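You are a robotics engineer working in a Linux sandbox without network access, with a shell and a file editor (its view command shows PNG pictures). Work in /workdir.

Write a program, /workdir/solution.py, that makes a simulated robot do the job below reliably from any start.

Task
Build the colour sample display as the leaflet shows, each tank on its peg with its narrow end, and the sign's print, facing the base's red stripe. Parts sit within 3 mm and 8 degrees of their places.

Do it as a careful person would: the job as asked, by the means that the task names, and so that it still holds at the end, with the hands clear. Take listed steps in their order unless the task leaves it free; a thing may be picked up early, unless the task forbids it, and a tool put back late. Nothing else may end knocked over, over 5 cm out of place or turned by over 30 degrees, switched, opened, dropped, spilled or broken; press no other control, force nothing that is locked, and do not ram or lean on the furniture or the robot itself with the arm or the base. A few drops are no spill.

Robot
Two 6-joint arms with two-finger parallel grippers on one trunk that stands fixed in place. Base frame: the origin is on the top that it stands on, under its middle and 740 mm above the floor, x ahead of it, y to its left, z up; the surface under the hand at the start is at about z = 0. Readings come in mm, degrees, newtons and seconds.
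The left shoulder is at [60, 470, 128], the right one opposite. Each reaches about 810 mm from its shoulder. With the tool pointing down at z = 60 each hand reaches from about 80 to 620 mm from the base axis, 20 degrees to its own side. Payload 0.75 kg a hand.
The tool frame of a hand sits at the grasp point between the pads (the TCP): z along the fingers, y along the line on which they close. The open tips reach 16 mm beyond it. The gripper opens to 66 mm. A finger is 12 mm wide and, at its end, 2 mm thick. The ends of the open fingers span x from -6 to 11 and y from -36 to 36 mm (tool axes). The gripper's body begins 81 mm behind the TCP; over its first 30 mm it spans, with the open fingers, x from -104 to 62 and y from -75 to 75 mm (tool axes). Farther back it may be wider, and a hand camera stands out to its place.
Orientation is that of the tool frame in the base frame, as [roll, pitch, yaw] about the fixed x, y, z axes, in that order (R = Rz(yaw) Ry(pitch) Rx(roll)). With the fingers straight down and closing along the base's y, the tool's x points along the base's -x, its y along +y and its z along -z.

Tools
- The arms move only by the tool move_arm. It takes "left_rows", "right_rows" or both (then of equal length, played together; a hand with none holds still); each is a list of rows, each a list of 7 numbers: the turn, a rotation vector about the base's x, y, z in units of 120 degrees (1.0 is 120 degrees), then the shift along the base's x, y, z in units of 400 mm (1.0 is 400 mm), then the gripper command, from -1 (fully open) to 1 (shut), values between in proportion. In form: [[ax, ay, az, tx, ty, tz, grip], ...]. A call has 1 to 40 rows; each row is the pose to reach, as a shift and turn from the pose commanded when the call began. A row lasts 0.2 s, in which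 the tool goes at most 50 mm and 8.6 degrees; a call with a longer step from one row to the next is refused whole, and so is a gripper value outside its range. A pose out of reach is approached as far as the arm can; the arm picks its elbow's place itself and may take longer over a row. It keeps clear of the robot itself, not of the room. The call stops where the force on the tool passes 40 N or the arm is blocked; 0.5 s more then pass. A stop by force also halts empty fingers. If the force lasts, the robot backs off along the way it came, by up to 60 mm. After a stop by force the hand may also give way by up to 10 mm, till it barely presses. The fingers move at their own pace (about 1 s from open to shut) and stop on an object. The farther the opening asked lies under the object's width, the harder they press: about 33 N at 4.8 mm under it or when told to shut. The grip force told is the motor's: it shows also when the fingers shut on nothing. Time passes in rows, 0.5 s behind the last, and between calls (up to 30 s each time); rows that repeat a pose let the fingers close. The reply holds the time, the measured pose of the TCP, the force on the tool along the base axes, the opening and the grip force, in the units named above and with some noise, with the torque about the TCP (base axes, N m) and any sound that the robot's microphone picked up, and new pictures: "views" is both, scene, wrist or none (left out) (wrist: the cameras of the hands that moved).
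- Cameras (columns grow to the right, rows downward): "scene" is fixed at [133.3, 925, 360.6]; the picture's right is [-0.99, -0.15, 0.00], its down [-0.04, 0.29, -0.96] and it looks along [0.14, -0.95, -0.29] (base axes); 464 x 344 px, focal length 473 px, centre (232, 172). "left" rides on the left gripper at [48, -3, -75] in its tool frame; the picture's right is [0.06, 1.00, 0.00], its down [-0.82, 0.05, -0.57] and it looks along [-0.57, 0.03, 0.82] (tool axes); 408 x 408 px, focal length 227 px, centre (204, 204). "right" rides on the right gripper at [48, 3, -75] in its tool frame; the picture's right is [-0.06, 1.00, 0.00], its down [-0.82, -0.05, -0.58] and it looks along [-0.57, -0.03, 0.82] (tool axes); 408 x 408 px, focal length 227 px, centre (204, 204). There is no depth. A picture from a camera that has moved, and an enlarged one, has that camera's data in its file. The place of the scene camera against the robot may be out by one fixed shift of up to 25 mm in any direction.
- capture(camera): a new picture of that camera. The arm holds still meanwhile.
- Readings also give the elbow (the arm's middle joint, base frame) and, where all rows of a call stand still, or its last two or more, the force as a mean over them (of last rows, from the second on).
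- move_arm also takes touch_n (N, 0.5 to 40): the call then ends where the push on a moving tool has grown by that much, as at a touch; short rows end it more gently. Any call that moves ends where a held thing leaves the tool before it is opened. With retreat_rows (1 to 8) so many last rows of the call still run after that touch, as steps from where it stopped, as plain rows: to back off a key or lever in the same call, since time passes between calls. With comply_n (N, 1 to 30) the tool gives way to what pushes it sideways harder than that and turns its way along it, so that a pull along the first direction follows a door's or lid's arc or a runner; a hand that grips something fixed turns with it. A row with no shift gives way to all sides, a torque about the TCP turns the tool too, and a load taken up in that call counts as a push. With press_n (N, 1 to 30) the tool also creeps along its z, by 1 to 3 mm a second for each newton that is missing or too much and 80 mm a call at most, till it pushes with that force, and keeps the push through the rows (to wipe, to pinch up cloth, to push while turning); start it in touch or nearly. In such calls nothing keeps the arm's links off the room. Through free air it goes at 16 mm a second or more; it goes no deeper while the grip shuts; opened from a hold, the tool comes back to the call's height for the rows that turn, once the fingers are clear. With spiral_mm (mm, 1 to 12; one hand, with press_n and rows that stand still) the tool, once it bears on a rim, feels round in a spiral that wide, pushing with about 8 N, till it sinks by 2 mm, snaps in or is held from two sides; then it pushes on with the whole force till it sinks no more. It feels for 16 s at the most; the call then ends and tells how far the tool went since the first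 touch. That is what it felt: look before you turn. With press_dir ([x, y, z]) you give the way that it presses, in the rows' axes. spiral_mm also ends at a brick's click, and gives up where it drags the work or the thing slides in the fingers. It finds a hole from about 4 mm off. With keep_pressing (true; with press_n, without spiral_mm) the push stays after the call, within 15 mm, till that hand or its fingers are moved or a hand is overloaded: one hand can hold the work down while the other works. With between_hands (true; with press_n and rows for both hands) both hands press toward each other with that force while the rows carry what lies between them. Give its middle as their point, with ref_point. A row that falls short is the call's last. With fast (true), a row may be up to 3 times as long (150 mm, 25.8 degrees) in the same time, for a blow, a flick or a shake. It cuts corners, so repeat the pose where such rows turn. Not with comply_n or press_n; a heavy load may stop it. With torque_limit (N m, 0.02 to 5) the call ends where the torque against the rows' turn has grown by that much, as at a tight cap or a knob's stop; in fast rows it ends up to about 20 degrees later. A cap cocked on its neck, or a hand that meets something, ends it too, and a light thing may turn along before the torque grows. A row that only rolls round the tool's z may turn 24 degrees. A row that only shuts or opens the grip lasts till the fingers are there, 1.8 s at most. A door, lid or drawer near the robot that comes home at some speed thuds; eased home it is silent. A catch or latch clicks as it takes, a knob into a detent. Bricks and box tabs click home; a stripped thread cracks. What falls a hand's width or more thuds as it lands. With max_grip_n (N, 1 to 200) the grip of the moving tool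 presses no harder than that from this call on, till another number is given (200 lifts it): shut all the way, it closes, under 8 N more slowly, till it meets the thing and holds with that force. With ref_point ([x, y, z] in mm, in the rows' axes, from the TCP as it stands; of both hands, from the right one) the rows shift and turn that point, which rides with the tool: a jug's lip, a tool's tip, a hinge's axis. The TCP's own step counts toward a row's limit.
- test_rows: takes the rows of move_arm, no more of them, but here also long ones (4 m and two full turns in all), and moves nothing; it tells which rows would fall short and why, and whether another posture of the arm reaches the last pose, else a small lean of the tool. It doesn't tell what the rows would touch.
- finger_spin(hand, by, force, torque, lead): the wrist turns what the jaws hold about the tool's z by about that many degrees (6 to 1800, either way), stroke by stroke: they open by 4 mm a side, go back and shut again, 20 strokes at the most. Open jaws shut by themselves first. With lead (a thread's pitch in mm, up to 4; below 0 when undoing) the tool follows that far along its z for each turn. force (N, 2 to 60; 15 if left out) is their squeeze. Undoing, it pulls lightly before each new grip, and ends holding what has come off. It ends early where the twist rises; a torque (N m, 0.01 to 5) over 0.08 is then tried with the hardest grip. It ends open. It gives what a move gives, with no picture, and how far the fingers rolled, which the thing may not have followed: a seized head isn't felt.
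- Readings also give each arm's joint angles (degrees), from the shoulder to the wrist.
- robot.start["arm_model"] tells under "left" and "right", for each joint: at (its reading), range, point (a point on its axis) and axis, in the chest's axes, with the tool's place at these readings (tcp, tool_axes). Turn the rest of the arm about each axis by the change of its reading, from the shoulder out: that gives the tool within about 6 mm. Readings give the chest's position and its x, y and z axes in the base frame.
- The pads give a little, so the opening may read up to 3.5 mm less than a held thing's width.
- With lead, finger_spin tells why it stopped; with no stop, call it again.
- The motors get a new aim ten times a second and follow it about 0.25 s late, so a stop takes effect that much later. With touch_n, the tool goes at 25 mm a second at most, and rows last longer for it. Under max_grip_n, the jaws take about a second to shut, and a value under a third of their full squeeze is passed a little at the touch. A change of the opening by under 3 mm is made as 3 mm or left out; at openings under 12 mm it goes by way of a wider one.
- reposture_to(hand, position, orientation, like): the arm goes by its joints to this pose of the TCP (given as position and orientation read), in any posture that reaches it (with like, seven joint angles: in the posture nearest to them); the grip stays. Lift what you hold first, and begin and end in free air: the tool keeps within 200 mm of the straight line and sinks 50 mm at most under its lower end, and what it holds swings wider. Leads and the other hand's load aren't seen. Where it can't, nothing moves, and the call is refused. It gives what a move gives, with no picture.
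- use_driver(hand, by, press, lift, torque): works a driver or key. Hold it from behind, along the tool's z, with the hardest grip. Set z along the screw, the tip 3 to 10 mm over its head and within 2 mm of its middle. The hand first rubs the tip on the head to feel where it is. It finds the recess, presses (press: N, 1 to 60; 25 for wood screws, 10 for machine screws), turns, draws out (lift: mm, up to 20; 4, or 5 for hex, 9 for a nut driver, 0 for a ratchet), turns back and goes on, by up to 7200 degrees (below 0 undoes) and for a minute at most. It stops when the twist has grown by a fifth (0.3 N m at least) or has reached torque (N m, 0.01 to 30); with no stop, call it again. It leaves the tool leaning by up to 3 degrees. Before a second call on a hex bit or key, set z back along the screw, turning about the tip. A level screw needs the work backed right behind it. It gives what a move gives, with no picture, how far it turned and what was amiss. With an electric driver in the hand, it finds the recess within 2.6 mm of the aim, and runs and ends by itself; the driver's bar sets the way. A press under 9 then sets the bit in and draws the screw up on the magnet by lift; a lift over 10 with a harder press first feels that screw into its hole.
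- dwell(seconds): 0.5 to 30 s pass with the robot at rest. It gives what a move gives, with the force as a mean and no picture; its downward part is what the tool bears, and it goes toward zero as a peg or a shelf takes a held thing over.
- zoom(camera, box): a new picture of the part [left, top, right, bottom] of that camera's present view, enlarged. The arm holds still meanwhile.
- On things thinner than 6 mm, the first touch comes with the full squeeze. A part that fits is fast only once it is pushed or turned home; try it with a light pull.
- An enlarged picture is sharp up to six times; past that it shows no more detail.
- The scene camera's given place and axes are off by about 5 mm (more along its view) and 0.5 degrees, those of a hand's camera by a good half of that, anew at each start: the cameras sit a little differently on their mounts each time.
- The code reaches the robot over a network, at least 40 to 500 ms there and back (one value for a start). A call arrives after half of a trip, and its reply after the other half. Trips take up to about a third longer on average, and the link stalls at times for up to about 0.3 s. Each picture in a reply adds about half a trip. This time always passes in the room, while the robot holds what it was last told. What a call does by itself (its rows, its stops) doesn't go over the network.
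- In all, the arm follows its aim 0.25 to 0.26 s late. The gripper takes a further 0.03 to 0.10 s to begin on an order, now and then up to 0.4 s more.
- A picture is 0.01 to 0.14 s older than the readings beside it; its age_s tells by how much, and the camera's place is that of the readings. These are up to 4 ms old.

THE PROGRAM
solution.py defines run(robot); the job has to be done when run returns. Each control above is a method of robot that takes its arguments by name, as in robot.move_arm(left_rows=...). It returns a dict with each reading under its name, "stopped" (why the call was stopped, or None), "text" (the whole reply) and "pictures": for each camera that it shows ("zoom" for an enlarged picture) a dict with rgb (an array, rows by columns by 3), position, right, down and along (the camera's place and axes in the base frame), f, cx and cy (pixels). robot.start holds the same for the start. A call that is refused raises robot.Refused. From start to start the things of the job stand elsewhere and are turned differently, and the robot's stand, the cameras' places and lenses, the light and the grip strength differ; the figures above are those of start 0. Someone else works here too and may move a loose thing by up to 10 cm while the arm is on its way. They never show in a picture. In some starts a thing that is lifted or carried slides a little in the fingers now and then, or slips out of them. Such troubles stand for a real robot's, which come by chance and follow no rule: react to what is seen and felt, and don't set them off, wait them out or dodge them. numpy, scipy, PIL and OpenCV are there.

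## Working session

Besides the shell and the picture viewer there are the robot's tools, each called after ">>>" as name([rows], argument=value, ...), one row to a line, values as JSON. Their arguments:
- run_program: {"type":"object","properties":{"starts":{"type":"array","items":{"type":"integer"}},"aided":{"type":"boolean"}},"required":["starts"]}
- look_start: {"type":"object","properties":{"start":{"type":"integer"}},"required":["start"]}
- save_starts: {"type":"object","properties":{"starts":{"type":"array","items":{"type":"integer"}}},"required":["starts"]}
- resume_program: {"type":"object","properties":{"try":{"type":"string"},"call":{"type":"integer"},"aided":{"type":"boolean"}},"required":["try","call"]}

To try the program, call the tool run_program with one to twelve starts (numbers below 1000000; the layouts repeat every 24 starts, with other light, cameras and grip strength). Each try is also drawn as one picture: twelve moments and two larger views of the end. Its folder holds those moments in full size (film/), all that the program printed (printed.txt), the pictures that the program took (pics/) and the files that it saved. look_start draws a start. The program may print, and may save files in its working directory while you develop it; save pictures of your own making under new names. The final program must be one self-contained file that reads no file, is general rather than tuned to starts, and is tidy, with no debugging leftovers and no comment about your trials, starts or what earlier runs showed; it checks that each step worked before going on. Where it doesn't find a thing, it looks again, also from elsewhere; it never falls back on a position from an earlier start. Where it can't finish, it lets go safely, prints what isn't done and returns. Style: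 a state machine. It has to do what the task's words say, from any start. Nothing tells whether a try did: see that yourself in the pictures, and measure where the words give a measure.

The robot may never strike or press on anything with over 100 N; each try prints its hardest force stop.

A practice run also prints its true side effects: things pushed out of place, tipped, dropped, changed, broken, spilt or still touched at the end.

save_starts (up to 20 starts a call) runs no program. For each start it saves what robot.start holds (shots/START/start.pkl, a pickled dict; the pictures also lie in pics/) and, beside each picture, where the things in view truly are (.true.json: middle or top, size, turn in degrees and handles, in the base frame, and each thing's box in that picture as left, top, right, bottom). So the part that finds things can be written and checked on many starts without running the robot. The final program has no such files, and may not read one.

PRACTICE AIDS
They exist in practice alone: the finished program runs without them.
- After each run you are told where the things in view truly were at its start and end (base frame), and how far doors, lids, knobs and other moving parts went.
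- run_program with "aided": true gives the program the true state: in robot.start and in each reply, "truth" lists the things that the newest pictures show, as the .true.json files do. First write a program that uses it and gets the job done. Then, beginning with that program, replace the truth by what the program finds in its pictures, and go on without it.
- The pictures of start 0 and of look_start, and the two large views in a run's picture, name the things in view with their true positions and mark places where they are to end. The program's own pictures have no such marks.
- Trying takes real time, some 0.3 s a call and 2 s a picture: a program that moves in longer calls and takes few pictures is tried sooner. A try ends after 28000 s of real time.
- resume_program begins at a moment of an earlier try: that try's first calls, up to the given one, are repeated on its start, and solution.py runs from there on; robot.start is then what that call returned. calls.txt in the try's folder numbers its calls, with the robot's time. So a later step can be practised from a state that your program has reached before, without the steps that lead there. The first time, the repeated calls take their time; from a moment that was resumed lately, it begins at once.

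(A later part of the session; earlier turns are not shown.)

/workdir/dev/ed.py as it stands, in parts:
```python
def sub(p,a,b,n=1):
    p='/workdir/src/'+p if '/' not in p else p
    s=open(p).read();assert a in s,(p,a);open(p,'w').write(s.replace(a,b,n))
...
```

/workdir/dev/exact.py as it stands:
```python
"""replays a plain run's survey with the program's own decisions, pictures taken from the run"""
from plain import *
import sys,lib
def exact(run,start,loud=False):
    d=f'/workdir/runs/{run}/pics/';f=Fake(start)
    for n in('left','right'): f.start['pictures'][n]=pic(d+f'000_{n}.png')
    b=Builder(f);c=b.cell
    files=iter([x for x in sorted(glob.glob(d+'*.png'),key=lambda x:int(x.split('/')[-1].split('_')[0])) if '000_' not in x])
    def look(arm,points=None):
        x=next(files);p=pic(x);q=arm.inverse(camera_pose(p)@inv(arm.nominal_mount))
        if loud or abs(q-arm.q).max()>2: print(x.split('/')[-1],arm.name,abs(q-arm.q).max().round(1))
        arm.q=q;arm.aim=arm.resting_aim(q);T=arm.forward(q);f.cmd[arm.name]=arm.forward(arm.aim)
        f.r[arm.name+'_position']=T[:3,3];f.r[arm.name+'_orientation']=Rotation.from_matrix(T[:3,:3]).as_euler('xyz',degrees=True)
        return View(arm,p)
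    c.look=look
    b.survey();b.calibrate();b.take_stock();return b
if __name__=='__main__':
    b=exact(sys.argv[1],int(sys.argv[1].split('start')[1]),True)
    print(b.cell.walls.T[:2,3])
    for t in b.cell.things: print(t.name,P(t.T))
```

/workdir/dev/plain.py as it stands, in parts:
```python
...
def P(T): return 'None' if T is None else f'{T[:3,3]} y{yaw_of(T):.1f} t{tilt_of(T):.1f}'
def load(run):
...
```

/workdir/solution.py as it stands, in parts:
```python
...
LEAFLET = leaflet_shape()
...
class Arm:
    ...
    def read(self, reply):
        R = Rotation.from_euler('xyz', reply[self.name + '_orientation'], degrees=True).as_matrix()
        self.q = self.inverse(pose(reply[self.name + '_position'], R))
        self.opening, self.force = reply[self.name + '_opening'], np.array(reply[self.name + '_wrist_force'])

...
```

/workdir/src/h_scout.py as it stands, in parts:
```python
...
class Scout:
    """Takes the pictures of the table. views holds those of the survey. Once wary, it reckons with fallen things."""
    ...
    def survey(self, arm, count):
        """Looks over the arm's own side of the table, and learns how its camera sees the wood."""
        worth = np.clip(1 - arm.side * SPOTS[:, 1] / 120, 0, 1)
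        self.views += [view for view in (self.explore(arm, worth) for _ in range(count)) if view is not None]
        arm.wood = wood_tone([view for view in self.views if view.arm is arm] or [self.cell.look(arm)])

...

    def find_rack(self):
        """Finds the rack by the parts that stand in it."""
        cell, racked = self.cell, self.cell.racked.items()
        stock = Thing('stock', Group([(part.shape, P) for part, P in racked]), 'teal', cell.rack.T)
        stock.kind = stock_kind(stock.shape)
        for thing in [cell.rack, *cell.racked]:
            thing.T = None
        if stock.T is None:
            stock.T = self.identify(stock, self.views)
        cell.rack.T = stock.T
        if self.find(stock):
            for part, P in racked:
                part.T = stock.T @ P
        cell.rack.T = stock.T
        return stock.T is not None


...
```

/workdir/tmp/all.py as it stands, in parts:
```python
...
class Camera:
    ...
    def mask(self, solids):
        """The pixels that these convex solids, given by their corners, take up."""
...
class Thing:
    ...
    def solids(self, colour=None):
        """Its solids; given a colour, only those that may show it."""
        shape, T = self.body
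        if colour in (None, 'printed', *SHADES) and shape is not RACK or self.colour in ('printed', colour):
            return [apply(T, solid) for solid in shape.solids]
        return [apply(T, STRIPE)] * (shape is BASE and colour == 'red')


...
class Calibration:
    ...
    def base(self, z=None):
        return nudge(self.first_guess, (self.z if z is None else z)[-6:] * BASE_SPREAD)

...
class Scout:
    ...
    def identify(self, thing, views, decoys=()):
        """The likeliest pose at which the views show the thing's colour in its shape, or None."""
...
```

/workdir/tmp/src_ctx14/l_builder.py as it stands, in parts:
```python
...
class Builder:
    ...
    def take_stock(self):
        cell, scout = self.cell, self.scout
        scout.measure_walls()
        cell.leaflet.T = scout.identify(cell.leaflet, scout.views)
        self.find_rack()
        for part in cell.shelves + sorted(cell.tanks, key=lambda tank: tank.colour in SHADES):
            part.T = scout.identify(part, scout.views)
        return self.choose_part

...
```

View /workdir/tmp/last.png

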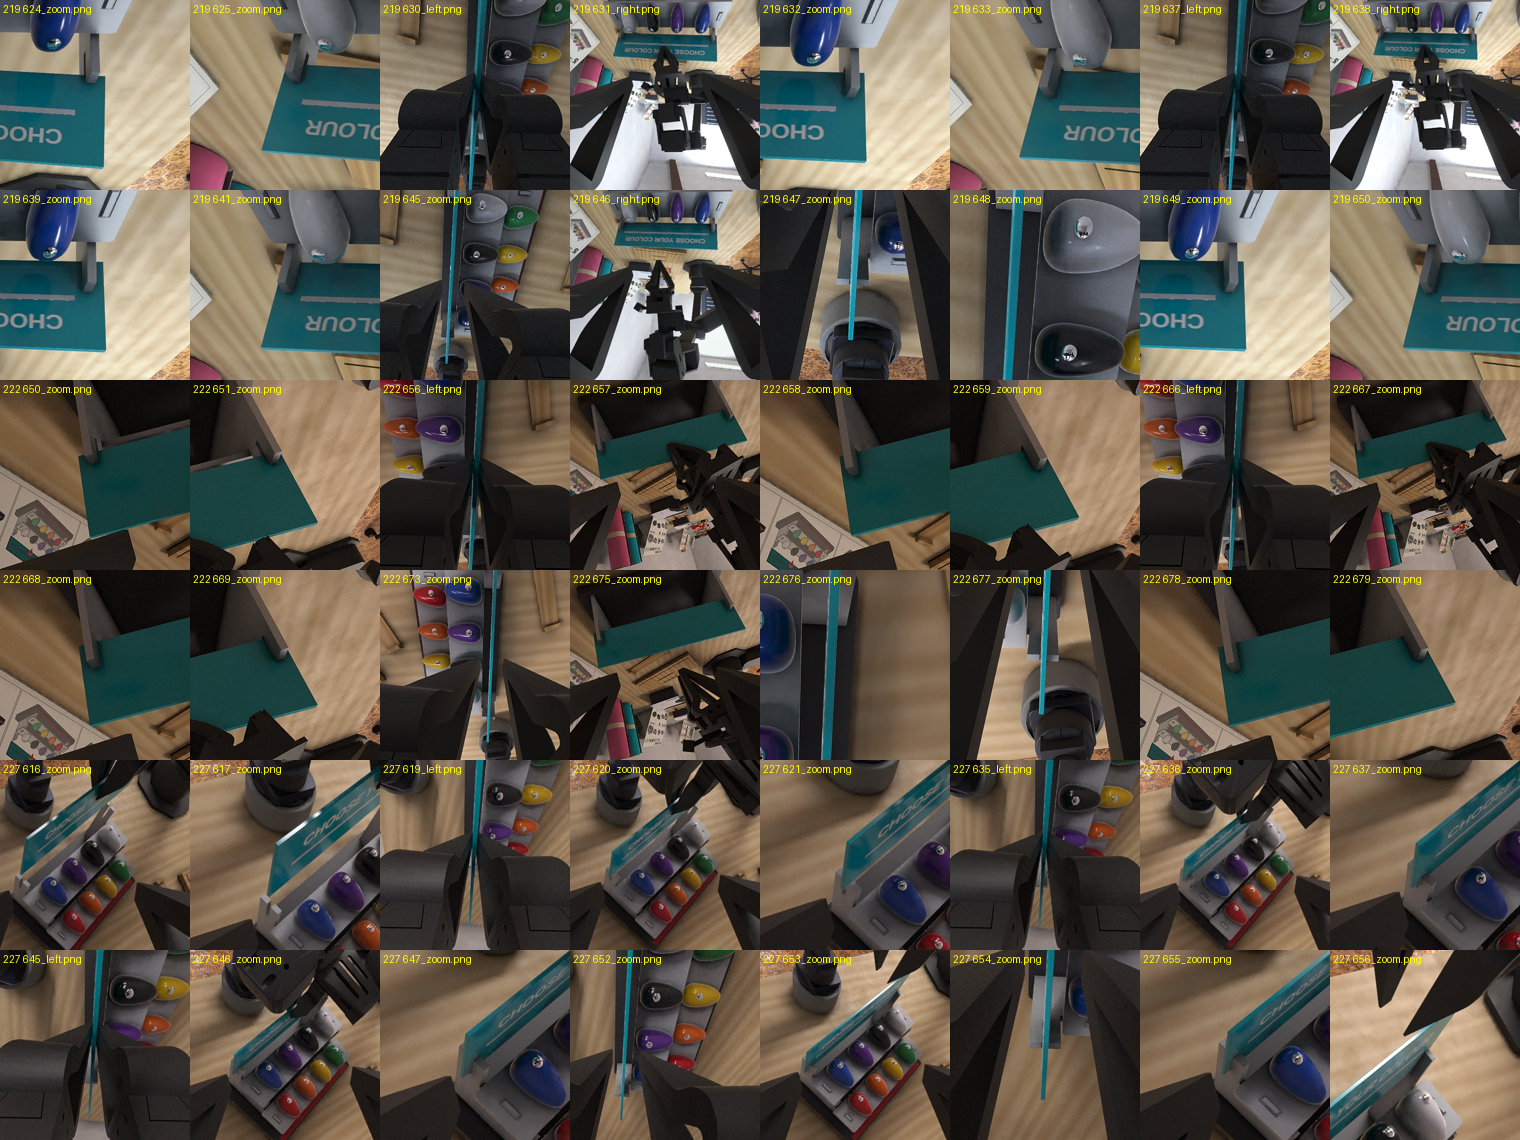

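```bash
cd /workdir/dev; cat > p3.py <<'E'
from plain import *
b=load('033_start218');c,sc=b.cell,b.scout
c.leaflet.T=sc.identify(c.leaflet,sc.views);print(P(c.leaflet.T),P(c.base.T))
tiles=[]
for v in sc.views:
    im=v.rgb.copy();m=v.mask(c.leaflet.solids());cs,_=cv2.findContours(m,cv2.RETR_LIST,cv2.CHAIN_APPROX_NONE);cv2.drawContours(im,cs,-1,(255,0,0),1);tiles.append(cv2.resize(im,(260,260)))
Image.fromarray(np.vstack([np.hstack(tiles[i:i+4]) for i in (0,4,8)])).save('../tmp/p1.png')
E
python3 p3.py; cd ..; awk 'length>120' src/*.py
```

```text
[560.9 -40.3   2.4] y-91.9 t0.2 [325.3 -70.8  19.9] y-91.2 t0.1
```

View /workdir/tmp/p1.png

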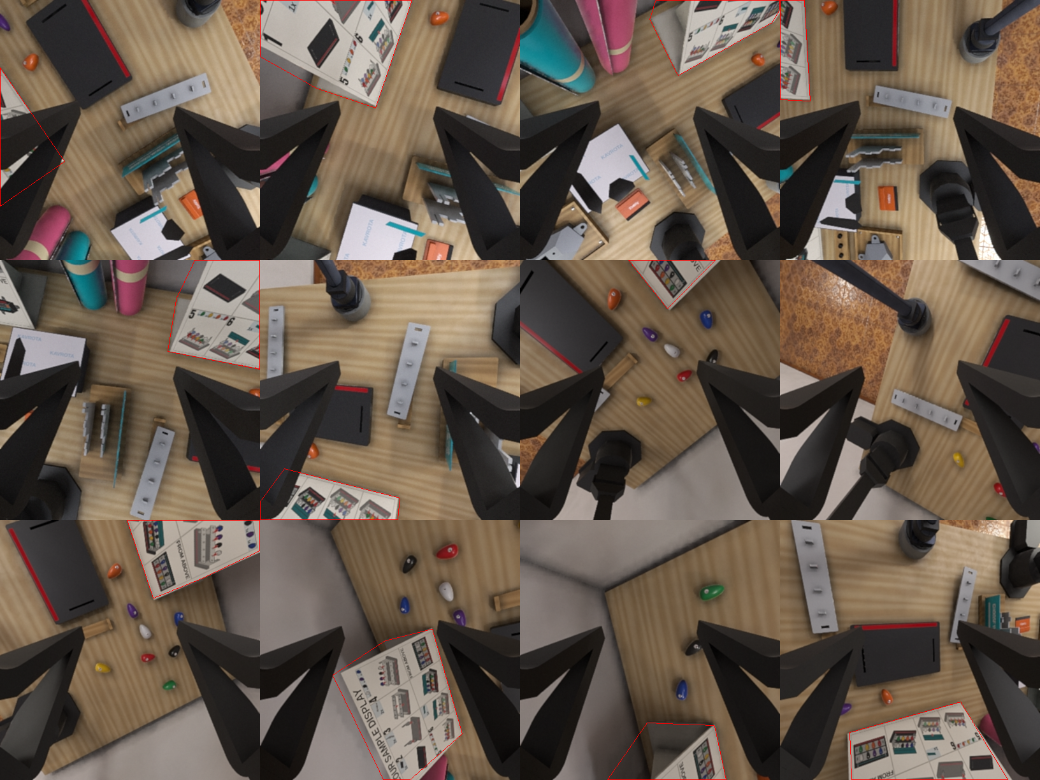

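```bash
cd /workdir; cat runs/*/trace.txt | grep "identify leaflet" | awk '{print ($5=="None")}' | sort | uniq -c; cat runs/*/trace.txt | grep "identify leaflet" | grep -oE "y-?[0-9]+" | sort | uniq -c | tr '\n' ' '; cat > dev/e1.py <<'E'
from ed import *
sub('h_scout.py','''    def find_rack(self):
''','''    def find_leaflet(self):
        """Finds the leaflet in the survey, to which views are added if need be. Till then, the arms keep well off."""
        for arm in 2 * self.cell.arms:
            self.cell.leaflet.T = self.identify(self.cell.leaflet, self.views)
            if self.cell.leaflet.T is not None:
                break
            self.survey(arm, 2)

    def find_rack(self):
''')
sub('l_builder.py','        cell.leaflet.T = scout.identify(cell.leaflet, scout.views)\n','        scout.find_leaflet()\n')
E
python3 -c "import sys;sys.path.insert(0,'dev');exec(open('dev/e1.py').read())"; python3 dev/build.py; awk 'length>120' solution.py; cd dev; cat > p9.py <<'E'
from exact import *
n=[0];idf=Scout.identify
def ident(s,th,V,*a):
    if th.shape is LEAFLET:
        n[0]+=1;print('leaflet try',n[0],len(V))
        if n[0]<3: return None
    return idf(s,th,V,*a)
Scout.identify=ident;Builder.find_rack=lambda s:None
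fl=Scout.find_leaflet
def f(s):
    look=s.cell.look;vs=iter(s.views[:2]+s.views[6:8]);s.cell.look=lambda arm,points=None:next(vs);fl(s)
Scout.find_leaflet=f
b=exact('033_start221',221);print(P(b.cell.leaflet.T))
E
python3 p9.py | tail -4; cd ..; grep -nE "Recorder|open\(|pickle|truth" solution.py; cp solution.py tmp/solution_035.py
```

```text
    161 0
     11 y-88      46 y-89      38 y-90      17 y-91      21 y-92      22 y-93       6 y-94 leaflet try 1 12
leaflet try 2 14
leaflet try 3 16
[565.9  12.3   0.9] y-91.5 t0.2
```

>>> run_program(starts=[228,229,230,231,232,233,234,235,236,237,238,239])

```text
start 228: the program ran to its end; ended at 1323 s after 760 calls; force stops 0; side effects: none; picture: runs/036_start228/film.png
truly, at the start (base frame, mm): black display base middle [253.0, -3.0, 10.0], turned 94.0 degrees; stepped side panel middle [326.0, 377.0, 64.0], turned -88.0 degrees; stepped side panel middle [325.0, 422.0, 64.0], turned -88.0 degrees; pegged shelf middle [296.0, 239.0, 23.0], turned -8.0 degrees; pegged shelf middle [462.0, -238.0, 22.0], turned 120.0 degrees; red sample tank middle [390.0, -475.0, 13.0], turned -151.0 degrees; orange sample tank middle [432.0, -46.0, 13.0], turned 16.0 degrees; yellow sample tank middle [672.0, -299.0, 13.0], turned 9.0 degrees; green sample tank middle [591.0, -431.0, 13.0], turned 143.0 degrees; blue sample tank middle [321.0, -353.0, 13.0], turned -54.0 degrees; purple sample tank middle [217.0, -309.0, 13.0], turned 148.0 degrees; black sample tank middle [208.0, -386.0, 13.0], turned -93.0 degrees; white sample tank middle [94.0, -112.0, 13.0], turned -75.0 degrees; teal header sign middle [319.0, 332.0, 40.0], turned 2.0 degrees; shelf rest middle [371.0, -223.0, 8.0], turned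 3.0 degrees; slotted rack middle [317.0, 377.0, 9.0], turned -88.0 degrees
truly, at the end (base frame, mm): black display base middle [253.0, -3.0, 10.0], turned 94.0 degrees; stepped side panel middle [251.0, -117.0, 66.0], turned 94.0 degrees; stepped side panel middle [236.0, 111.0, 66.0], turned 94.0 degrees; pegged shelf middle [225.0, -4.0, 95.0], turned -86.0 degrees; pegged shelf middle [289.0, 0.0, 57.0], turned -86.0 degrees; yellow sample tank middle [288.0, 27.0, 69.0], turned 94.0 degrees; green sample tank middle [284.0, 81.0, 69.0], turned 91.0 degrees; blue sample tank middle [230.0, -86.0, 107.0], turned 94.0 degrees; purple sample tank middle [227.0, -32.0, 107.0], turned 94.0 degrees; black sample tank middle [223.0, 22.0, 107.0], turned 94.0 degrees; white sample tank middle [220.0, 76.0, 107.0], turned 94.0 degrees; teal header sign middle [183.0, -7.0, 132.0], turned 94.0 degrees; teal vinyl stripe middle [402.0, 486.0, 70.0], turned -180.0 degrees; short black film piece middle [380.0, 562.0, 70.0], turned -180.0 degrees; slotted rack middle [316.0, 378.0, 9.0], turned -88.0 degrees; shelf rest middle [296.0, 239.0, 8.0], turned -8.0 degrees

start 229: the program ran to its end; ended at 1076 s after 605 calls; force stops 0; side effects: none; picture: runs/036_start229/film.png
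truly, at the start (base frame, mm): black display base middle [279.0, 33.0, 10.0], turned -23.0 degrees; stepped side panel middle [350.0, 407.0, 64.0], turned -75.0 degrees; stepped side panel middle [338.0, 450.0, 64.0], turned -75.0 degrees; pegged shelf middle [237.0, 244.0, 23.0], turned 3.0 degrees; pegged shelf middle [334.0, -204.0, 23.0], turned 1.0 degrees; red sample tank middle [141.0, -209.0, 13.0], turned -99.0 degrees; orange sample tank middle [419.0, -272.0, 13.0], turned 76.0 degrees; yellow sample tank middle [516.0, -437.0, 13.0], turned 89.0 degrees; green sample tank middle [115.0, -296.0, 13.0], turned -113.0 degrees; blue sample tank middle [388.0, -367.0, 13.0], turned -87.0 degrees; purple sample tank middle [224.0, -395.0, 13.0], turned 171.0 degrees; black sample tank middle [254.0, -305.0, 13.0], turned 124.0 degrees; white sample tank middle [526.0, -237.0, 13.0], turned -143.0 degrees; teal header sign middle [353.0, 361.0, 40.0], turned 15.0 degrees; shelf rest middle [334.0, -204.0, 8.0], turned 1.0 degrees; sample display leaflet middle [591.0, 71.0, 133.0], turned -93.0 degrees
truly, at the end (base frame, mm): black display base middle [280.0, 34.0, 10.0], turned -23.0 degrees; stepped side panel middle [178.0, 86.0, 66.0], turned -23.0 degrees; stepped side panel middle [388.0, -2.0, 66.0], turned -23.0 degrees; pegged shelf middle [291.0, 60.0, 95.0], turned -23.0 degrees; pegged shelf middle [266.0, 1.0, 57.0], turned 157.0 degrees; orange sample tank middle [241.0, 12.0, 69.0], turned -24.0 degrees; yellow sample tank middle [291.0, -10.0, 69.0], turned -23.0 degrees; green sample tank middle [341.0, -30.0, 69.0], turned -22.0 degrees; purple sample tank middle [266.0, 71.0, 107.0], turned -23.0 degrees; black sample tank middle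 [316.0, 50.0, 107.0], turned -23.0 degrees; white sample tank middle [366.0, 29.0, 107.0], turned -24.0 degrees; teal header sign middle [307.0, 98.0, 132.0], turned -23.0 degrees; teal vinyl stripe middle [352.0, 536.0, 70.0], turned -180.0 degrees; slotted rack middle [341.0, 404.0, 9.0], turned -75.0 degrees; short black film piece middle [330.0, 612.0, 70.0], turned -180.0 degrees; shelf rest middle [237.0, 244.0, 8.0], turned 3.0 degrees

start 230: the program ran to its end; ended at 1021 s after 621 calls; force stops 0; side effects: none; picture: runs/036_start230/film.png
truly, at the start (base frame, mm): black display base middle [359.0, 4.0, 10.0], turned -22.0 degrees; stepped side panel middle [485.0, 358.0, 64.0], turned -83.0 degrees; stepped side panel middle [479.0, 402.0, 64.0], turned -83.0 degrees; pegged shelf middle [288.0, 211.0, 21.0], turned -3.0 degrees; pegged shelf middle [352.0, -224.0, 23.0], turned 0.0 degrees; orange sample tank middle [406.0, -461.0, 13.0], turned 151.0 degrees; yellow sample tank middle [594.0, -407.0, 13.0], turned 107.0 degrees; green sample tank middle [218.0, -329.0, 13.0], turned -23.0 degrees; blue sample tank middle [656.0, -288.0, 13.0], turned 167.0 degrees; purple sample tank middle [504.0, -371.0, 13.0], turned 51.0 degrees; black sample tank middle [341.0, -341.0, 13.0], turned -147.0 degrees; white sample tank middle [554.0, -297.0, 13.0], turned 128.0 degrees; teal header sign middle [481.0, 312.0, 40.0], turned 7.0 degrees; shelf rest middle [352.0, -224.0, 8.0], turned 0.0 degrees; shelf rest middle [397.0, 221.0, 8.0], turned -1.0 degrees; sample display leaflet middle [655.0, 17.0, 133.0], turned -91.0 degrees
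truly, at the end (base frame, mm): black display base middle [360.0, 5.0, 10.0], turned -21.0 degrees; stepped side panel middle [258.0, 55.0, 66.0], turned -21.0 degrees; stepped side panel middle [470.0, -28.0, 66.0], turned -21.0 degrees; pegged shelf middle [371.0, 32.0, 95.0], turned -21.0 degrees; pegged shelf middle [348.0, -28.0, 57.0], turned 159.0 degrees; red sample tank middle [273.0, 1.0, 69.0], turned -21.0 degrees; orange sample tank middle [323.0, -18.0, 69.0], turned -21.0 degrees; yellow sample tank middle [374.0, -38.0, 69.0], turned -22.0 degrees; green sample tank middle [424.0, -57.0, 69.0], turned -21.0 degrees; purple sample tank middle [346.0, 42.0, 107.0], turned -20.0 degrees; black sample tank middle [397.0, 22.0, 107.0], turned -21.0 degrees; white sample tank middle [447.0, 2.0, 107.0], turned -20.0 degrees; teal header sign middle [386.0, 71.0, 132.0], turned -21.0 degrees; teal vinyl stripe middle [402.0, 486.0, 70.0], turned -180.0 degrees; slotted rack middle [476.0, 357.0, 9.0], turned -83.0 degrees; liner block middle [459.0, 570.0, 35.0], turned -90.0 degrees

start 231: the program ran to its end; ended at 905 s after 574 calls; force stops 0; side effects: none; picture: runs/036_start231/film.png
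truly, at the start (base frame, mm): black display base middle [271.0, -20.0, 10.0], turned 63.0 degrees; stepped side panel middle [355.0, 338.0, 64.0], turned -102.0 degrees; stepped side panel middle [365.0, 382.0, 64.0], turned -102.0 degrees; pegged shelf middle [396.0, 195.0, 23.0], turned 3.0 degrees; pegged shelf middle [283.0, -234.0, 22.0], turned -1.0 degrees; red sample tank middle [374.0, -366.0, 13.0], turned -7.0 degrees; orange sample tank middle [632.0, -227.0, 13.0], turned -49.0 degrees; yellow sample tank middle [261.0, -524.0, 13.0], turned -96.0 degrees; green sample tank middle [363.0, -507.0, 13.0], turned 117.0 degrees; blue sample tank middle [230.0, -334.0, 13.0], turned 69.0 degrees; purple sample tank middle [594.0, -331.0, 13.0], turned 139.0 degrees; black sample tank middle [289.0, -400.0, 13.0], turned 113.0 degrees; white sample tank middle [470.0, -58.0, 13.0], turned -163.0 degrees; teal header sign middle [336.0, 296.0, 40.0], turned -12.0 degrees; shelf rest middle [380.0, -220.0, 8.0], turned 0.0 degrees; sample display leaflet middle [651.0, 58.0, 133.0], turned -93.0 degrees
truly, at the end (base frame, mm): black display base middle [272.0, -20.0, 10.0], turned 63.0 degrees; stepped side panel middle [212.0, -117.0, 66.0], turned 63.0 degrees; stepped side panel middle [316.0, 85.0, 66.0], turned 63.0 degrees; pegged shelf middle [304.0, -37.0, 57.0], turned -117.0 degrees; pegged shelf middle [247.0, -8.0, 95.0], turned 63.0 degrees; red sample tank middle [267.0, -109.0, 69.0], turned 64.0 degrees; orange sample tank middle [291.0, -61.0, 69.0], turned 62.0 degrees; yellow sample tank middle [316.0, -13.0, 69.0], turned 63.0 degrees; green sample tank middle [341.0, 35.0, 69.0], turned 63.0 degrees; blue sample tank middle [209.0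, -79.0, 107.0], turned 62.0 degrees; purple sample tank middle [234.0, -31.0, 107.0], turned 63.0 degrees; black sample tank middle [259.0, 17.0, 107.0], turned 63.0 degrees; white sample tank middle [284.0, 64.0, 107.0], turned 63.0 degrees; teal header sign middle [209.0, 12.0, 132.0], turned 63.0 degrees; teal vinyl stripe middle [402.0, 486.0, 70.0], turned -180.0 degrees; slotted rack middle [346.0, 340.0, 9.0], turned -102.0 degrees

start 232: the program ran to its end; ended at 1103 s after 633 calls; force stops 0; side effects: none; picture: runs/036_start232/film.png
truly, at the start (base frame, mm): black display base middle [276.0, -3.0, 10.0], turned 48.0 degrees; stepped side panel middle [340.0, 364.0, 64.0], turned -81.0 degrees; stepped side panel middle [333.0, 409.0, 64.0], turned -81.0 degrees; pegged shelf middle [423.0, 234.0, 17.0], turned 1.0 degrees; pegged shelf middle [399.0, -229.0, 23.0], turned -1.0 degrees; red sample tank middle [518.0, -479.0, 13.0], turned -146.0 degrees; orange sample tank middle [251.0, -419.0, 13.0], turned 8.0 degrees; yellow sample tank middle [142.0, -239.0, 13.0], turned 90.0 degrees; green sample tank middle [292.0, -304.0, 13.0], turned 99.0 degrees; blue sample tank middle [531.0, -383.0, 13.0], turned 10.0 degrees; purple sample tank middle [696.0, -301.0, 13.0], turned 167.0 degrees; black sample tank middle [402.0, -361.0, 13.0], turned 31.0 degrees; white sample tank middle [480.0, -343.0, 13.0], turned 3.0 degrees; teal header sign middle [338.0, 319.0, 40.0], turned 9.0 degrees; teal vinyl stripe middle [402.0, 486.0, 70.0], turned -180.0 degrees; short black film piece middle [380.0, 562.0, 70.0], turned -180.0 degrees
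truly, at the end (base frame, mm): black display base middle [276.0, -3.0, 10.0], turned 48.0 degrees; stepped side panel middle [193.0, -82.0, 66.0], turned 48.0 degrees; stepped side panel middle [345.0, 88.0, 66.0], turned 48.0 degrees; pegged shelf middle [255.0, 15.0, 95.0], turned -132.0 degrees; pegged shelf middle [303.0, -28.0, 57.0], turned 48.0 degrees; red sample tank middle [248.0, -87.0, 69.0], turned 47.0 degrees; orange sample tank middle [284.0, -47.0, 69.0], turned 47.0 degrees; yellow sample tank middle [321.0, -7.0, 69.0], turned 49.0 degrees; blue sample tank middle [201.0, -45.0, 107.0], turned 46.0 degrees; purple sample tank middle [237.0, -6.0, 107.0], turned 48.0 degrees; black sample tank middle [273.0, 34.0, 107.0], turned 48.0 degrees; white sample tank middle [309.0, 75.0, 107.0], turned 49.0 degrees; teal header sign middle [224.0, 44.0, 132.0], turned 48.0 degrees; teal vinyl stripe middle [402.0, 486.0, 70.0], turned -180.0 degrees; short black film piece middle [380.0, 562.0, 70.0], turned -180.0 degrees; slotted rack middle [331.0, 363.0, 9.0], turned -81.0 degrees

start 233: the program ran to its end; ended at 1029 s after 650 calls; force stops 0; side effects: none; picture: runs/036_start233/film.png
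truly, at the start (base frame, mm): black display base middle [293.0, 31.0, 10.0], turned -80.0 degrees; stepped side panel middle [316.0, 413.0, 64.0], turned -87.0 degrees; stepped side panel middle [314.0, 458.0, 64.0], turned -87.0 degrees; pegged shelf middle [280.0, 254.0, 23.0], turned -5.0 degrees; pegged shelf middle [391.0, -185.0, 23.0], turned 3.0 degrees; red sample tank middle [639.0, -211.0, 13.0], turned 110.0 degrees; orange sample tank middle [53.0, -188.0, 13.0], turned 151.0 degrees; yellow sample tank middle [484.0, -406.0, 13.0], turned -5.0 degrees; green sample tank middle [237.0, -328.0, 13.0], turned 32.0 degrees; blue sample tank middle [149.0, -201.0, 13.0], turned -52.0 degrees; purple sample tank middle [464.0, -30.0, 13.0], turned 112.0 degrees; black sample tank middle [324.0, -308.0, 13.0], turned 11.0 degrees; white sample tank middle [421.0, -370.0, 13.0], turned 46.0 degrees; teal header sign middle [310.0, 368.0, 40.0], turned 3.0 degrees; shelf rest middle [391.0, -185.0, 8.0], turned 3.0 degrees; shelf rest middle [352.0, 238.0, 8.0], turned -11.0 degrees
truly, at the end (base frame, mm): black display base middle [294.0, 31.0, 10.0], turned -80.0 degrees; stepped side panel middle [282.0, 144.0, 66.0], turned -80.0 degrees; stepped side panel middle [323.0, -80.0, 66.0], turned -80.0 degrees; pegged shelf middle [322.0, 35.0, 95.0], turned -80.0 degrees; pegged shelf middle [259.0, 24.0, 57.0], turned -80.0 degrees; red sample tank middle [244.0, 104.0, 69.0], turned -80.0 degrees; orange sample tank middle [254.0, 51.0, 69.0], turned -81.0 degrees; yellow sample tank middle [263.0, -3.0, 69.0], turned -80.0 degrees; green sample tank middle [273.0, -56.0, 69.0], turned -80.0 degrees; blue sample tank middle [307.0, 115.0, 107.0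], turned -80.0 degrees; purple sample tank middle [317.0, 62.0, 107.0], turned -80.0 degrees; black sample tank middle [327.0, 9.0, 107.0], turned -80.0 degrees; white sample tank middle [337.0, -45.0, 107.0], turned -80.0 degrees; teal header sign middle [363.0, 42.0, 132.0], turned -80.0 degrees; teal vinyl stripe middle [402.0, 536.0, 70.0], turned -180.0 degrees; slotted rack middle [307.0, 413.0, 9.0], turned -87.0 degrees

start 234: the program ran to its end; ended at 2766 s after 1959 calls; force stops 0; side effects: none; picture: runs/036_start234/film.png
truly, at the start (base frame, mm): black display base middle [358.0, -23.0, 10.0], turned -85.0 degrees; stepped side panel middle [378.0, 382.0, 64.0], turned -90.0 degrees; stepped side panel middle [378.0, 427.0, 64.0], turned -90.0 degrees; pegged shelf middle [331.0, 216.0, 23.0], turned 9.0 degrees; pegged shelf middle [424.0, -221.0, 23.0], turned 0.0 degrees; red sample tank middle [352.0, -364.0, 13.0], turned 76.0 degrees; orange sample tank middle [558.0, -305.0, 13.0], turned 149.0 degrees; yellow sample tank middle [344.0, -504.0, 13.0], turned 90.0 degrees; green sample tank middle [208.0, -166.0, 13.0], turned -123.0 degrees; blue sample tank middle [473.0, -425.0, 13.0], turned 14.0 degrees; purple sample tank middle [512.0, -105.0, 13.0], turned -132.0 degrees; black sample tank middle [372.0, -303.0, 13.0], turned -104.0 degrees; white sample tank middle [104.0, -340.0, 13.0], turned 49.0 degrees; teal header sign middle [369.0, 337.0, 40.0], turned 0.0 degrees; shelf rest middle [347.0, 233.0, 8.0], turned 15.0 degrees; shelf rest middle [424.0, -221.0, 8.0], turned 0.0 degrees
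truly, at the end (base frame, mm): black display base middle [358.0, -23.0, 10.0], turned -85.0 degrees; stepped side panel middle [357.0, 92.0, 66.0], turned -85.0 degrees; stepped side panel middle [378.0, -135.0, 66.0], turned -85.0 degrees; pegged shelf middle [386.0, -20.0, 95.0], turned 95.0 degrees; pegged shelf middle [323.0, -26.0, 57.0], turned 95.0 degrees; red sample tank middle [316.0, 55.0, 69.0], turned -85.0 degrees; orange sample tank middle [321.0, 1.0, 69.0], turned -85.0 degrees; yellow sample tank middle [326.0, -53.0, 69.0], turned -83.0 degrees; green sample tank middle [331.0, -106.0, 69.0], turned -84.0 degrees; blue sample tank middle [379.0, 60.0, 107.0], turned -85.0 degrees; purple sample tank middle [384.0, 7.0, 107.0], turned -84.0 degrees; black sample tank middle [388.0, -47.0, 107.0], turned -85.0 degrees; white sample tank middle [394.0, -100.0, 107.0], turned -85.0 degrees; teal header sign middle [428.0, -17.0, 132.0], turned -85.0 degrees; teal vinyl stripe middle [402.0, 486.0, 70.0], turned -180.0 degrees; slotted rack middle [368.0, 382.0, 9.0], turned -90.0 degrees

start 235: the program ran to its end; ended at 1297 s after 656 calls; force stops 0; side effects: none; picture: runs/036_start235/film.png
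truly, at the start (base frame, mm): black display base middle [213.0, -20.0, 10.0], turned -82.0 degrees; stepped side panel middle [338.0, 326.0, 64.0], turned -96.0 degrees; stepped side panel middle [342.0, 370.0, 64.0], turned -96.0 degrees; pegged shelf middle [462.0, 59.0, 7.0], turned 100.0 degrees; pegged shelf middle [303.0, -269.0, 23.0], turned 8.0 degrees; red sample tank middle [651.0, -356.0, 13.0], turned 144.0 degrees; orange sample tank middle [396.0, -159.0, 13.0], turned 90.0 degrees; yellow sample tank middle [461.0, -370.0, 13.0], turned -56.0 degrees; green sample tank middle [168.0, -360.0, 13.0], turned -36.0 degrees; blue sample tank middle [481.0, -255.0, 13.0], turned -154.0 degrees; purple sample tank middle [419.0, -454.0, 13.0], turned -39.0 degrees; black sample tank middle [264.0, -391.0, 13.0], turned -53.0 degrees; white sample tank middle [498.0, -446.0, 13.0], turned 73.0 degrees; teal header sign middle [325.0, 282.0, 40.0], turned -6.0 degrees; shelf rest middle [352.0, 208.0, 8.0], turned -4.0 degrees; shelf rest middle [303.0, -269.0, 8.0], turned 8.0 degrees
truly, at the end (base frame, mm): black display base middle [213.0, -19.0, 10.0], turned -82.0 degrees; stepped side panel middle [206.0, 95.0, 66.0], turned -82.0 degrees; stepped side panel middle [239.0, -131.0, 66.0], turned -82.0 degrees; pegged shelf middle [178.0, -25.0, 57.0], turned 98.0 degrees; pegged shelf middle [241.0, -15.0, 95.0], turned 98.0 degrees; red sample tank middle [167.0, 56.0, 69.0], turned -83.0 degrees; orange sample tank middle [175.0, 2.0, 69.0], turned -82.0 degrees; yellow sample tank middle [182.0, -51.0, 69.0], turned -82.0 degrees; green sample tank middle [190.0, -104.0, 69.0], turned -82.0 degrees; blue sample tank middle [230.0, 65.0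, 107.0], turned -82.0 degrees; purple sample tank middle [237.0, 12.0, 107.0], turned -81.0 degrees; black sample tank middle [245.0, -42.0, 107.0], turned -83.0 degrees; white sample tank middle [253.0, -95.0, 107.0], turned -82.0 degrees; teal header sign middle [282.0, -9.0, 132.0], turned -82.0 degrees; teal vinyl stripe middle [402.0, 486.0, 70.0], turned -180.0 degrees; short black film piece middle [380.0, 562.0, 70.0], turned -180.0 degrees

start 236: the program ran to its end; ended at 921 s after 583 calls; force stops 0; side effects: none; picture: runs/036_start236/film.png
truly, at the start (base frame, mm): black display base middle [242.0, 7.0, 10.0], turned 163.0 degrees; stepped side panel middle [366.0, 315.0, 64.0], turned -93.0 degrees; stepped side panel middle [369.0, 360.0, 64.0], turned -93.0 degrees; pegged shelf middle [506.0, 100.0, 7.0], turned 86.0 degrees; pegged shelf middle [332.0, -217.0, 23.0], turned 8.0 degrees; red sample tank middle [501.0, -193.0, 13.0], turned -13.0 degrees; orange sample tank middle [107.0, -321.0, 13.0], turned -19.0 degrees; yellow sample tank middle [656.0, -447.0, 13.0], turned 87.0 degrees; green sample tank middle [394.0, -495.0, 13.0], turned -3.0 degrees; blue sample tank middle [328.0, -350.0, 13.0], turned -93.0 degrees; purple sample tank middle [462.0, -371.0, 13.0], turned 131.0 degrees; black sample tank middle [199.0, -404.0, 13.0], turned -159.0 degrees; white sample tank middle [474.0, -116.0, 13.0], turned -30.0 degrees; teal header sign middle [355.0, 271.0, 40.0], turned -3.0 degrees; shelf rest middle [380.0, 200.0, 8.0], turned 0.0 degrees; shelf rest middle [332.0, -217.0, 8.0], turned 8.0 degrees
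truly, at the end (base frame, mm): black display base middle [242.0, 7.0, 10.0], turned 163.0 degrees; stepped side panel middle [349.0, -35.0, 66.0], turned 163.0 degrees; stepped side panel middle [131.0, 30.0, 66.0], turned 163.0 degrees; pegged shelf middle [234.0, -21.0, 95.0], turned 164.0 degrees; pegged shelf middle [253.0, 40.0, 57.0], turned 163.0 degrees; red sample tank middle [331.0, 17.0, 69.0], turned 164.0 degrees; orange sample tank middle [279.0, 32.0, 69.0], turned 164.0 degrees; yellow sample tank middle [227.0, 48.0, 69.0], turned 162.0 degrees; green sample tank middle [176.0, 64.0, 69.0], turned 163.0 degrees; blue sample tank middle [312.0, -43.0, 107.0], turned 163.0 degrees; purple sample tank middle [260.0, -28.0, 107.0], turned 163.0 degrees; black sample tank middle [208.0, -13.0, 107.0], turned 163.0 degrees; white sample tank middle [157.0, 3.0, 107.0], turned 162.0 degrees; teal header sign middle [221.0, -61.0, 132.0], turned 163.0 degrees; teal vinyl stripe middle [402.0, 486.0, 70.0], turned -180.0 degrees; short black film piece middle [380.0, 562.0, 70.0], turned -180.0 degrees

start 237: the program ran to its end; ended at 1108 s after 668 calls; force stops 0; side effects: none; picture: runs/036_start237/film.png
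truly, at the start (base frame, mm): black display base middle [377.0, 57.0, 10.0], turned 84.0 degrees; stepped side panel middle [351.0, 377.0, 64.0], turned -92.0 degrees; stepped side panel middle [353.0, 422.0, 64.0], turned -92.0 degrees; pegged shelf middle [341.0, 257.0, 23.0], turned 2.0 degrees; pegged shelf middle [342.0, -166.0, 23.0], turned 2.0 degrees; orange sample tank middle [358.0, -413.0, 13.0], turned -82.0 degrees; yellow sample tank middle [530.0, -351.0, 13.0], turned 114.0 degrees; green sample tank middle [97.0, -326.0, 13.0], turned 3.0 degrees; blue sample tank middle [243.0, -418.0, 13.0], turned 0.0 degrees; purple sample tank middle [351.0, -310.0, 13.0], turned 48.0 degrees; black sample tank middle [116.0, -75.0, 13.0], turned -20.0 degrees; white sample tank middle [180.0, -61.0, 13.0], turned 177.0 degrees; teal header sign middle [340.0, 333.0, 40.0], turned -2.0 degrees; shelf rest middle [342.0, -166.0, 8.0], turned 2.0 degrees; sample display leaflet middle [621.0, 8.0, 133.0], turned -90.0 degrees; shelf rest middle [341.0, 257.0, 8.0], turned 2.0 degrees
truly, at the end (base frame, mm): black display base middle [377.0, 57.0, 10.0], turned 84.0 degrees; stepped side panel middle [356.0, -56.0, 66.0], turned 84.0 degrees; stepped side panel middle [381.0, 170.0, 66.0], turned 84.0 degrees; pegged shelf middle [350.0, 60.0, 95.0], turned 83.0 degrees; pegged shelf middle [414.0, 52.0, 57.0], turned 84.0 degrees; red sample tank middle [405.0, -28.0, 69.0], turned 83.0 degrees; orange sample tank middle [411.0, 25.0, 69.0], turned 83.0 degrees; yellow sample tank middle [417.0, 78.0, 69.0], turned 82.0 degrees; blue sample tank middle [341.0, -21.0, 107.0], turned 83.0 degrees; purple sample tank middle [347.0, 33.0, 107.0], turned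 84.0 degrees; black sample tank middle [353.0, 86.0, 107.0], turned 84.0 degrees; white sample tank middle [359.0, 140.0, 107.0], turned 84.0 degrees; teal header sign middle [308.0, 63.0, 132.0], turned 83.0 degrees; teal vinyl stripe middle [352.0, 536.0, 70.0], turned -180.0 degrees; slotted rack middle [342.0, 378.0, 9.0], turned -92.0 degrees; short black film piece middle [330.0, 612.0, 70.0], turned -180.0 degrees

start 238: the program ran to its end; ended at 1136 s after 629 calls; force stops 0; side effects: none; picture: runs/036_start238/film.png
truly, at the start (base frame, mm): black display base middle [276.0, 61.0, 10.0], turned 0.0 degrees; stepped side panel middle [413.0, 399.0, 64.0], turned -106.0 degrees; stepped side panel middle [425.0, 442.0, 64.0], turned -106.0 degrees; pegged shelf middle [295.0, 259.0, 23.0], turned 0.0 degrees; pegged shelf middle [339.0, -187.0, 23.0], turned -2.0 degrees; red sample tank middle [346.0, -304.0, 13.0], turned -92.0 degrees; orange sample tank middle [634.0, -213.0, 13.0], turned 125.0 degrees; yellow sample tank middle [436.0, -91.0, 13.0], turned -87.0 degrees; green sample tank middle [53.0, -203.0, 13.0], turned -44.0 degrees; blue sample tank middle [315.0, -69.0, 13.0], turned 72.0 degrees; purple sample tank middle [290.0, -428.0, 13.0], turned -148.0 degrees; black sample tank middle [143.0, -141.0, 13.0], turned 173.0 degrees; white sample tank middle [550.0, -213.0, 13.0], turned 50.0 degrees; teal header sign middle [392.0, 358.0, 40.0], turned -16.0 degrees; shelf rest middle [339.0, -187.0, 8.0], turned -2.0 degrees; sample display leaflet middle [581.0, 52.0, 133.0], turned -90.0 degrees
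truly, at the end (base frame, mm): black display base middle [276.0, 61.0, 10.0], turned 0.0 degrees; stepped side panel middle [162.0, 70.0, 66.0], turned 0.0 degrees; stepped side panel middle [390.0, 69.0, 66.0], turned 0.0 degrees; pegged shelf middle [277.0, 89.0, 95.0], turned 180.0 degrees; pegged shelf middle [276.0, 24.0, 57.0], turned 180.0 degrees; orange sample tank middle [249.0, 24.0, 69.0], turned -2.0 degrees; yellow sample tank middle [303.0, 24.0, 69.0], turned 1.0 degrees; green sample tank middle [357.0, 24.0, 69.0], turned 0.0 degrees; purple sample tank middle [249.0, 89.0, 107.0], turned 0.0 degrees; black sample tank middle [303.0, 88.0, 107.0], turned 0.0 degrees; white sample tank middle [358.0, 88.0, 107.0], turned 0.0 degrees; teal header sign middle [276.0, 131.0, 132.0], turned 0.0 degrees; teal vinyl stripe middle [352.0, 536.0, 70.0], turned -180.0 degrees; short black film piece middle [330.0, 612.0, 70.0], turned -180.0 degrees; slotted rack middle [403.0, 402.0, 9.0], turned -105.0 degrees; shelf rest middle [295.0, 259.0, 8.0], turned 0.0 degrees

start 239: the program ran to its end; ended at 973 s after 593 calls; force stops 0; side effects: none; picture: runs/036_start239/film.png
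truly, at the start (base frame, mm): black display base middle [326.0, -53.0, 10.0], turned -89.0 degrees; stepped side panel middle [359.0, 308.0, 64.0], turned -87.0 degrees; stepped side panel middle [356.0, 353.0, 64.0], turned -87.0 degrees; pegged shelf middle [285.0, 183.0, 22.0], turned 18.0 degrees; pegged shelf middle [353.0, -259.0, 23.0], turned 2.0 degrees; red sample tank middle [271.0, -575.0, 13.0], turned -16.0 degrees; orange sample tank middle [330.0, -429.0, 13.0], turned 21.0 degrees; yellow sample tank middle [452.0, -111.0, 13.0], turned -166.0 degrees; green sample tank middle [80.0, -266.0, 13.0], turned -51.0 degrees; blue sample tank middle [456.0, -438.0, 13.0], turned 176.0 degrees; purple sample tank middle [549.0, -473.0, 13.0], turned 78.0 degrees; black sample tank middle [486.0, -334.0, 13.0], turned 60.0 degrees; white sample tank middle [453.0, -570.0, 13.0], turned -132.0 degrees; teal header sign middle [352.0, 262.0, 40.0], turned 3.0 degrees; teal vinyl stripe middle [402.0, 436.0, 70.0], turned -180.0 degrees; short black film piece middle [380.0, 512.0, 70.0], turned -180.0 degrees
truly, at the end (base frame, mm): black display base middle [326.0, -53.0, 10.0], turned -89.0 degrees; stepped side panel middle [334.0, 61.0, 66.0], turned -89.0 degrees; stepped side panel middle [336.0, -167.0, 66.0], turned -89.0 degrees; pegged shelf middle [355.0, -52.0, 95.0], turned -89.0 degrees; pegged shelf middle [290.0, -53.0, 57.0], turned 90.0 degrees; red sample tank middle [290.0, 27.0, 69.0], turned -89.0 degrees; orange sample tank middle [290.0, -27.0, 69.0], turned -88.0 degrees; yellow sample tank middle [291.0, -80.0, 69.0], turned -92.0 degrees; green sample tank middle [291.0, -134.0, 69.0], turned -89.0 degrees; blue sample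 tank middle [354.0, 28.0, 107.0], turned -89.0 degrees; purple sample tank middle [355.0, -25.0, 107.0], turned -89.0 degrees; black sample tank middle [355.0, -79.0, 107.0], turned -89.0 degrees; white sample tank middle [356.0, -133.0, 107.0], turned -89.0 degrees; teal header sign middle [396.0, -50.0, 132.0], turned -89.0 degrees; teal vinyl stripe middle [402.0, 436.0, 70.0], turned -180.0 degrees; short black film piece middle [380.0, 512.0, 70.0], turned -180.0 degrees
```

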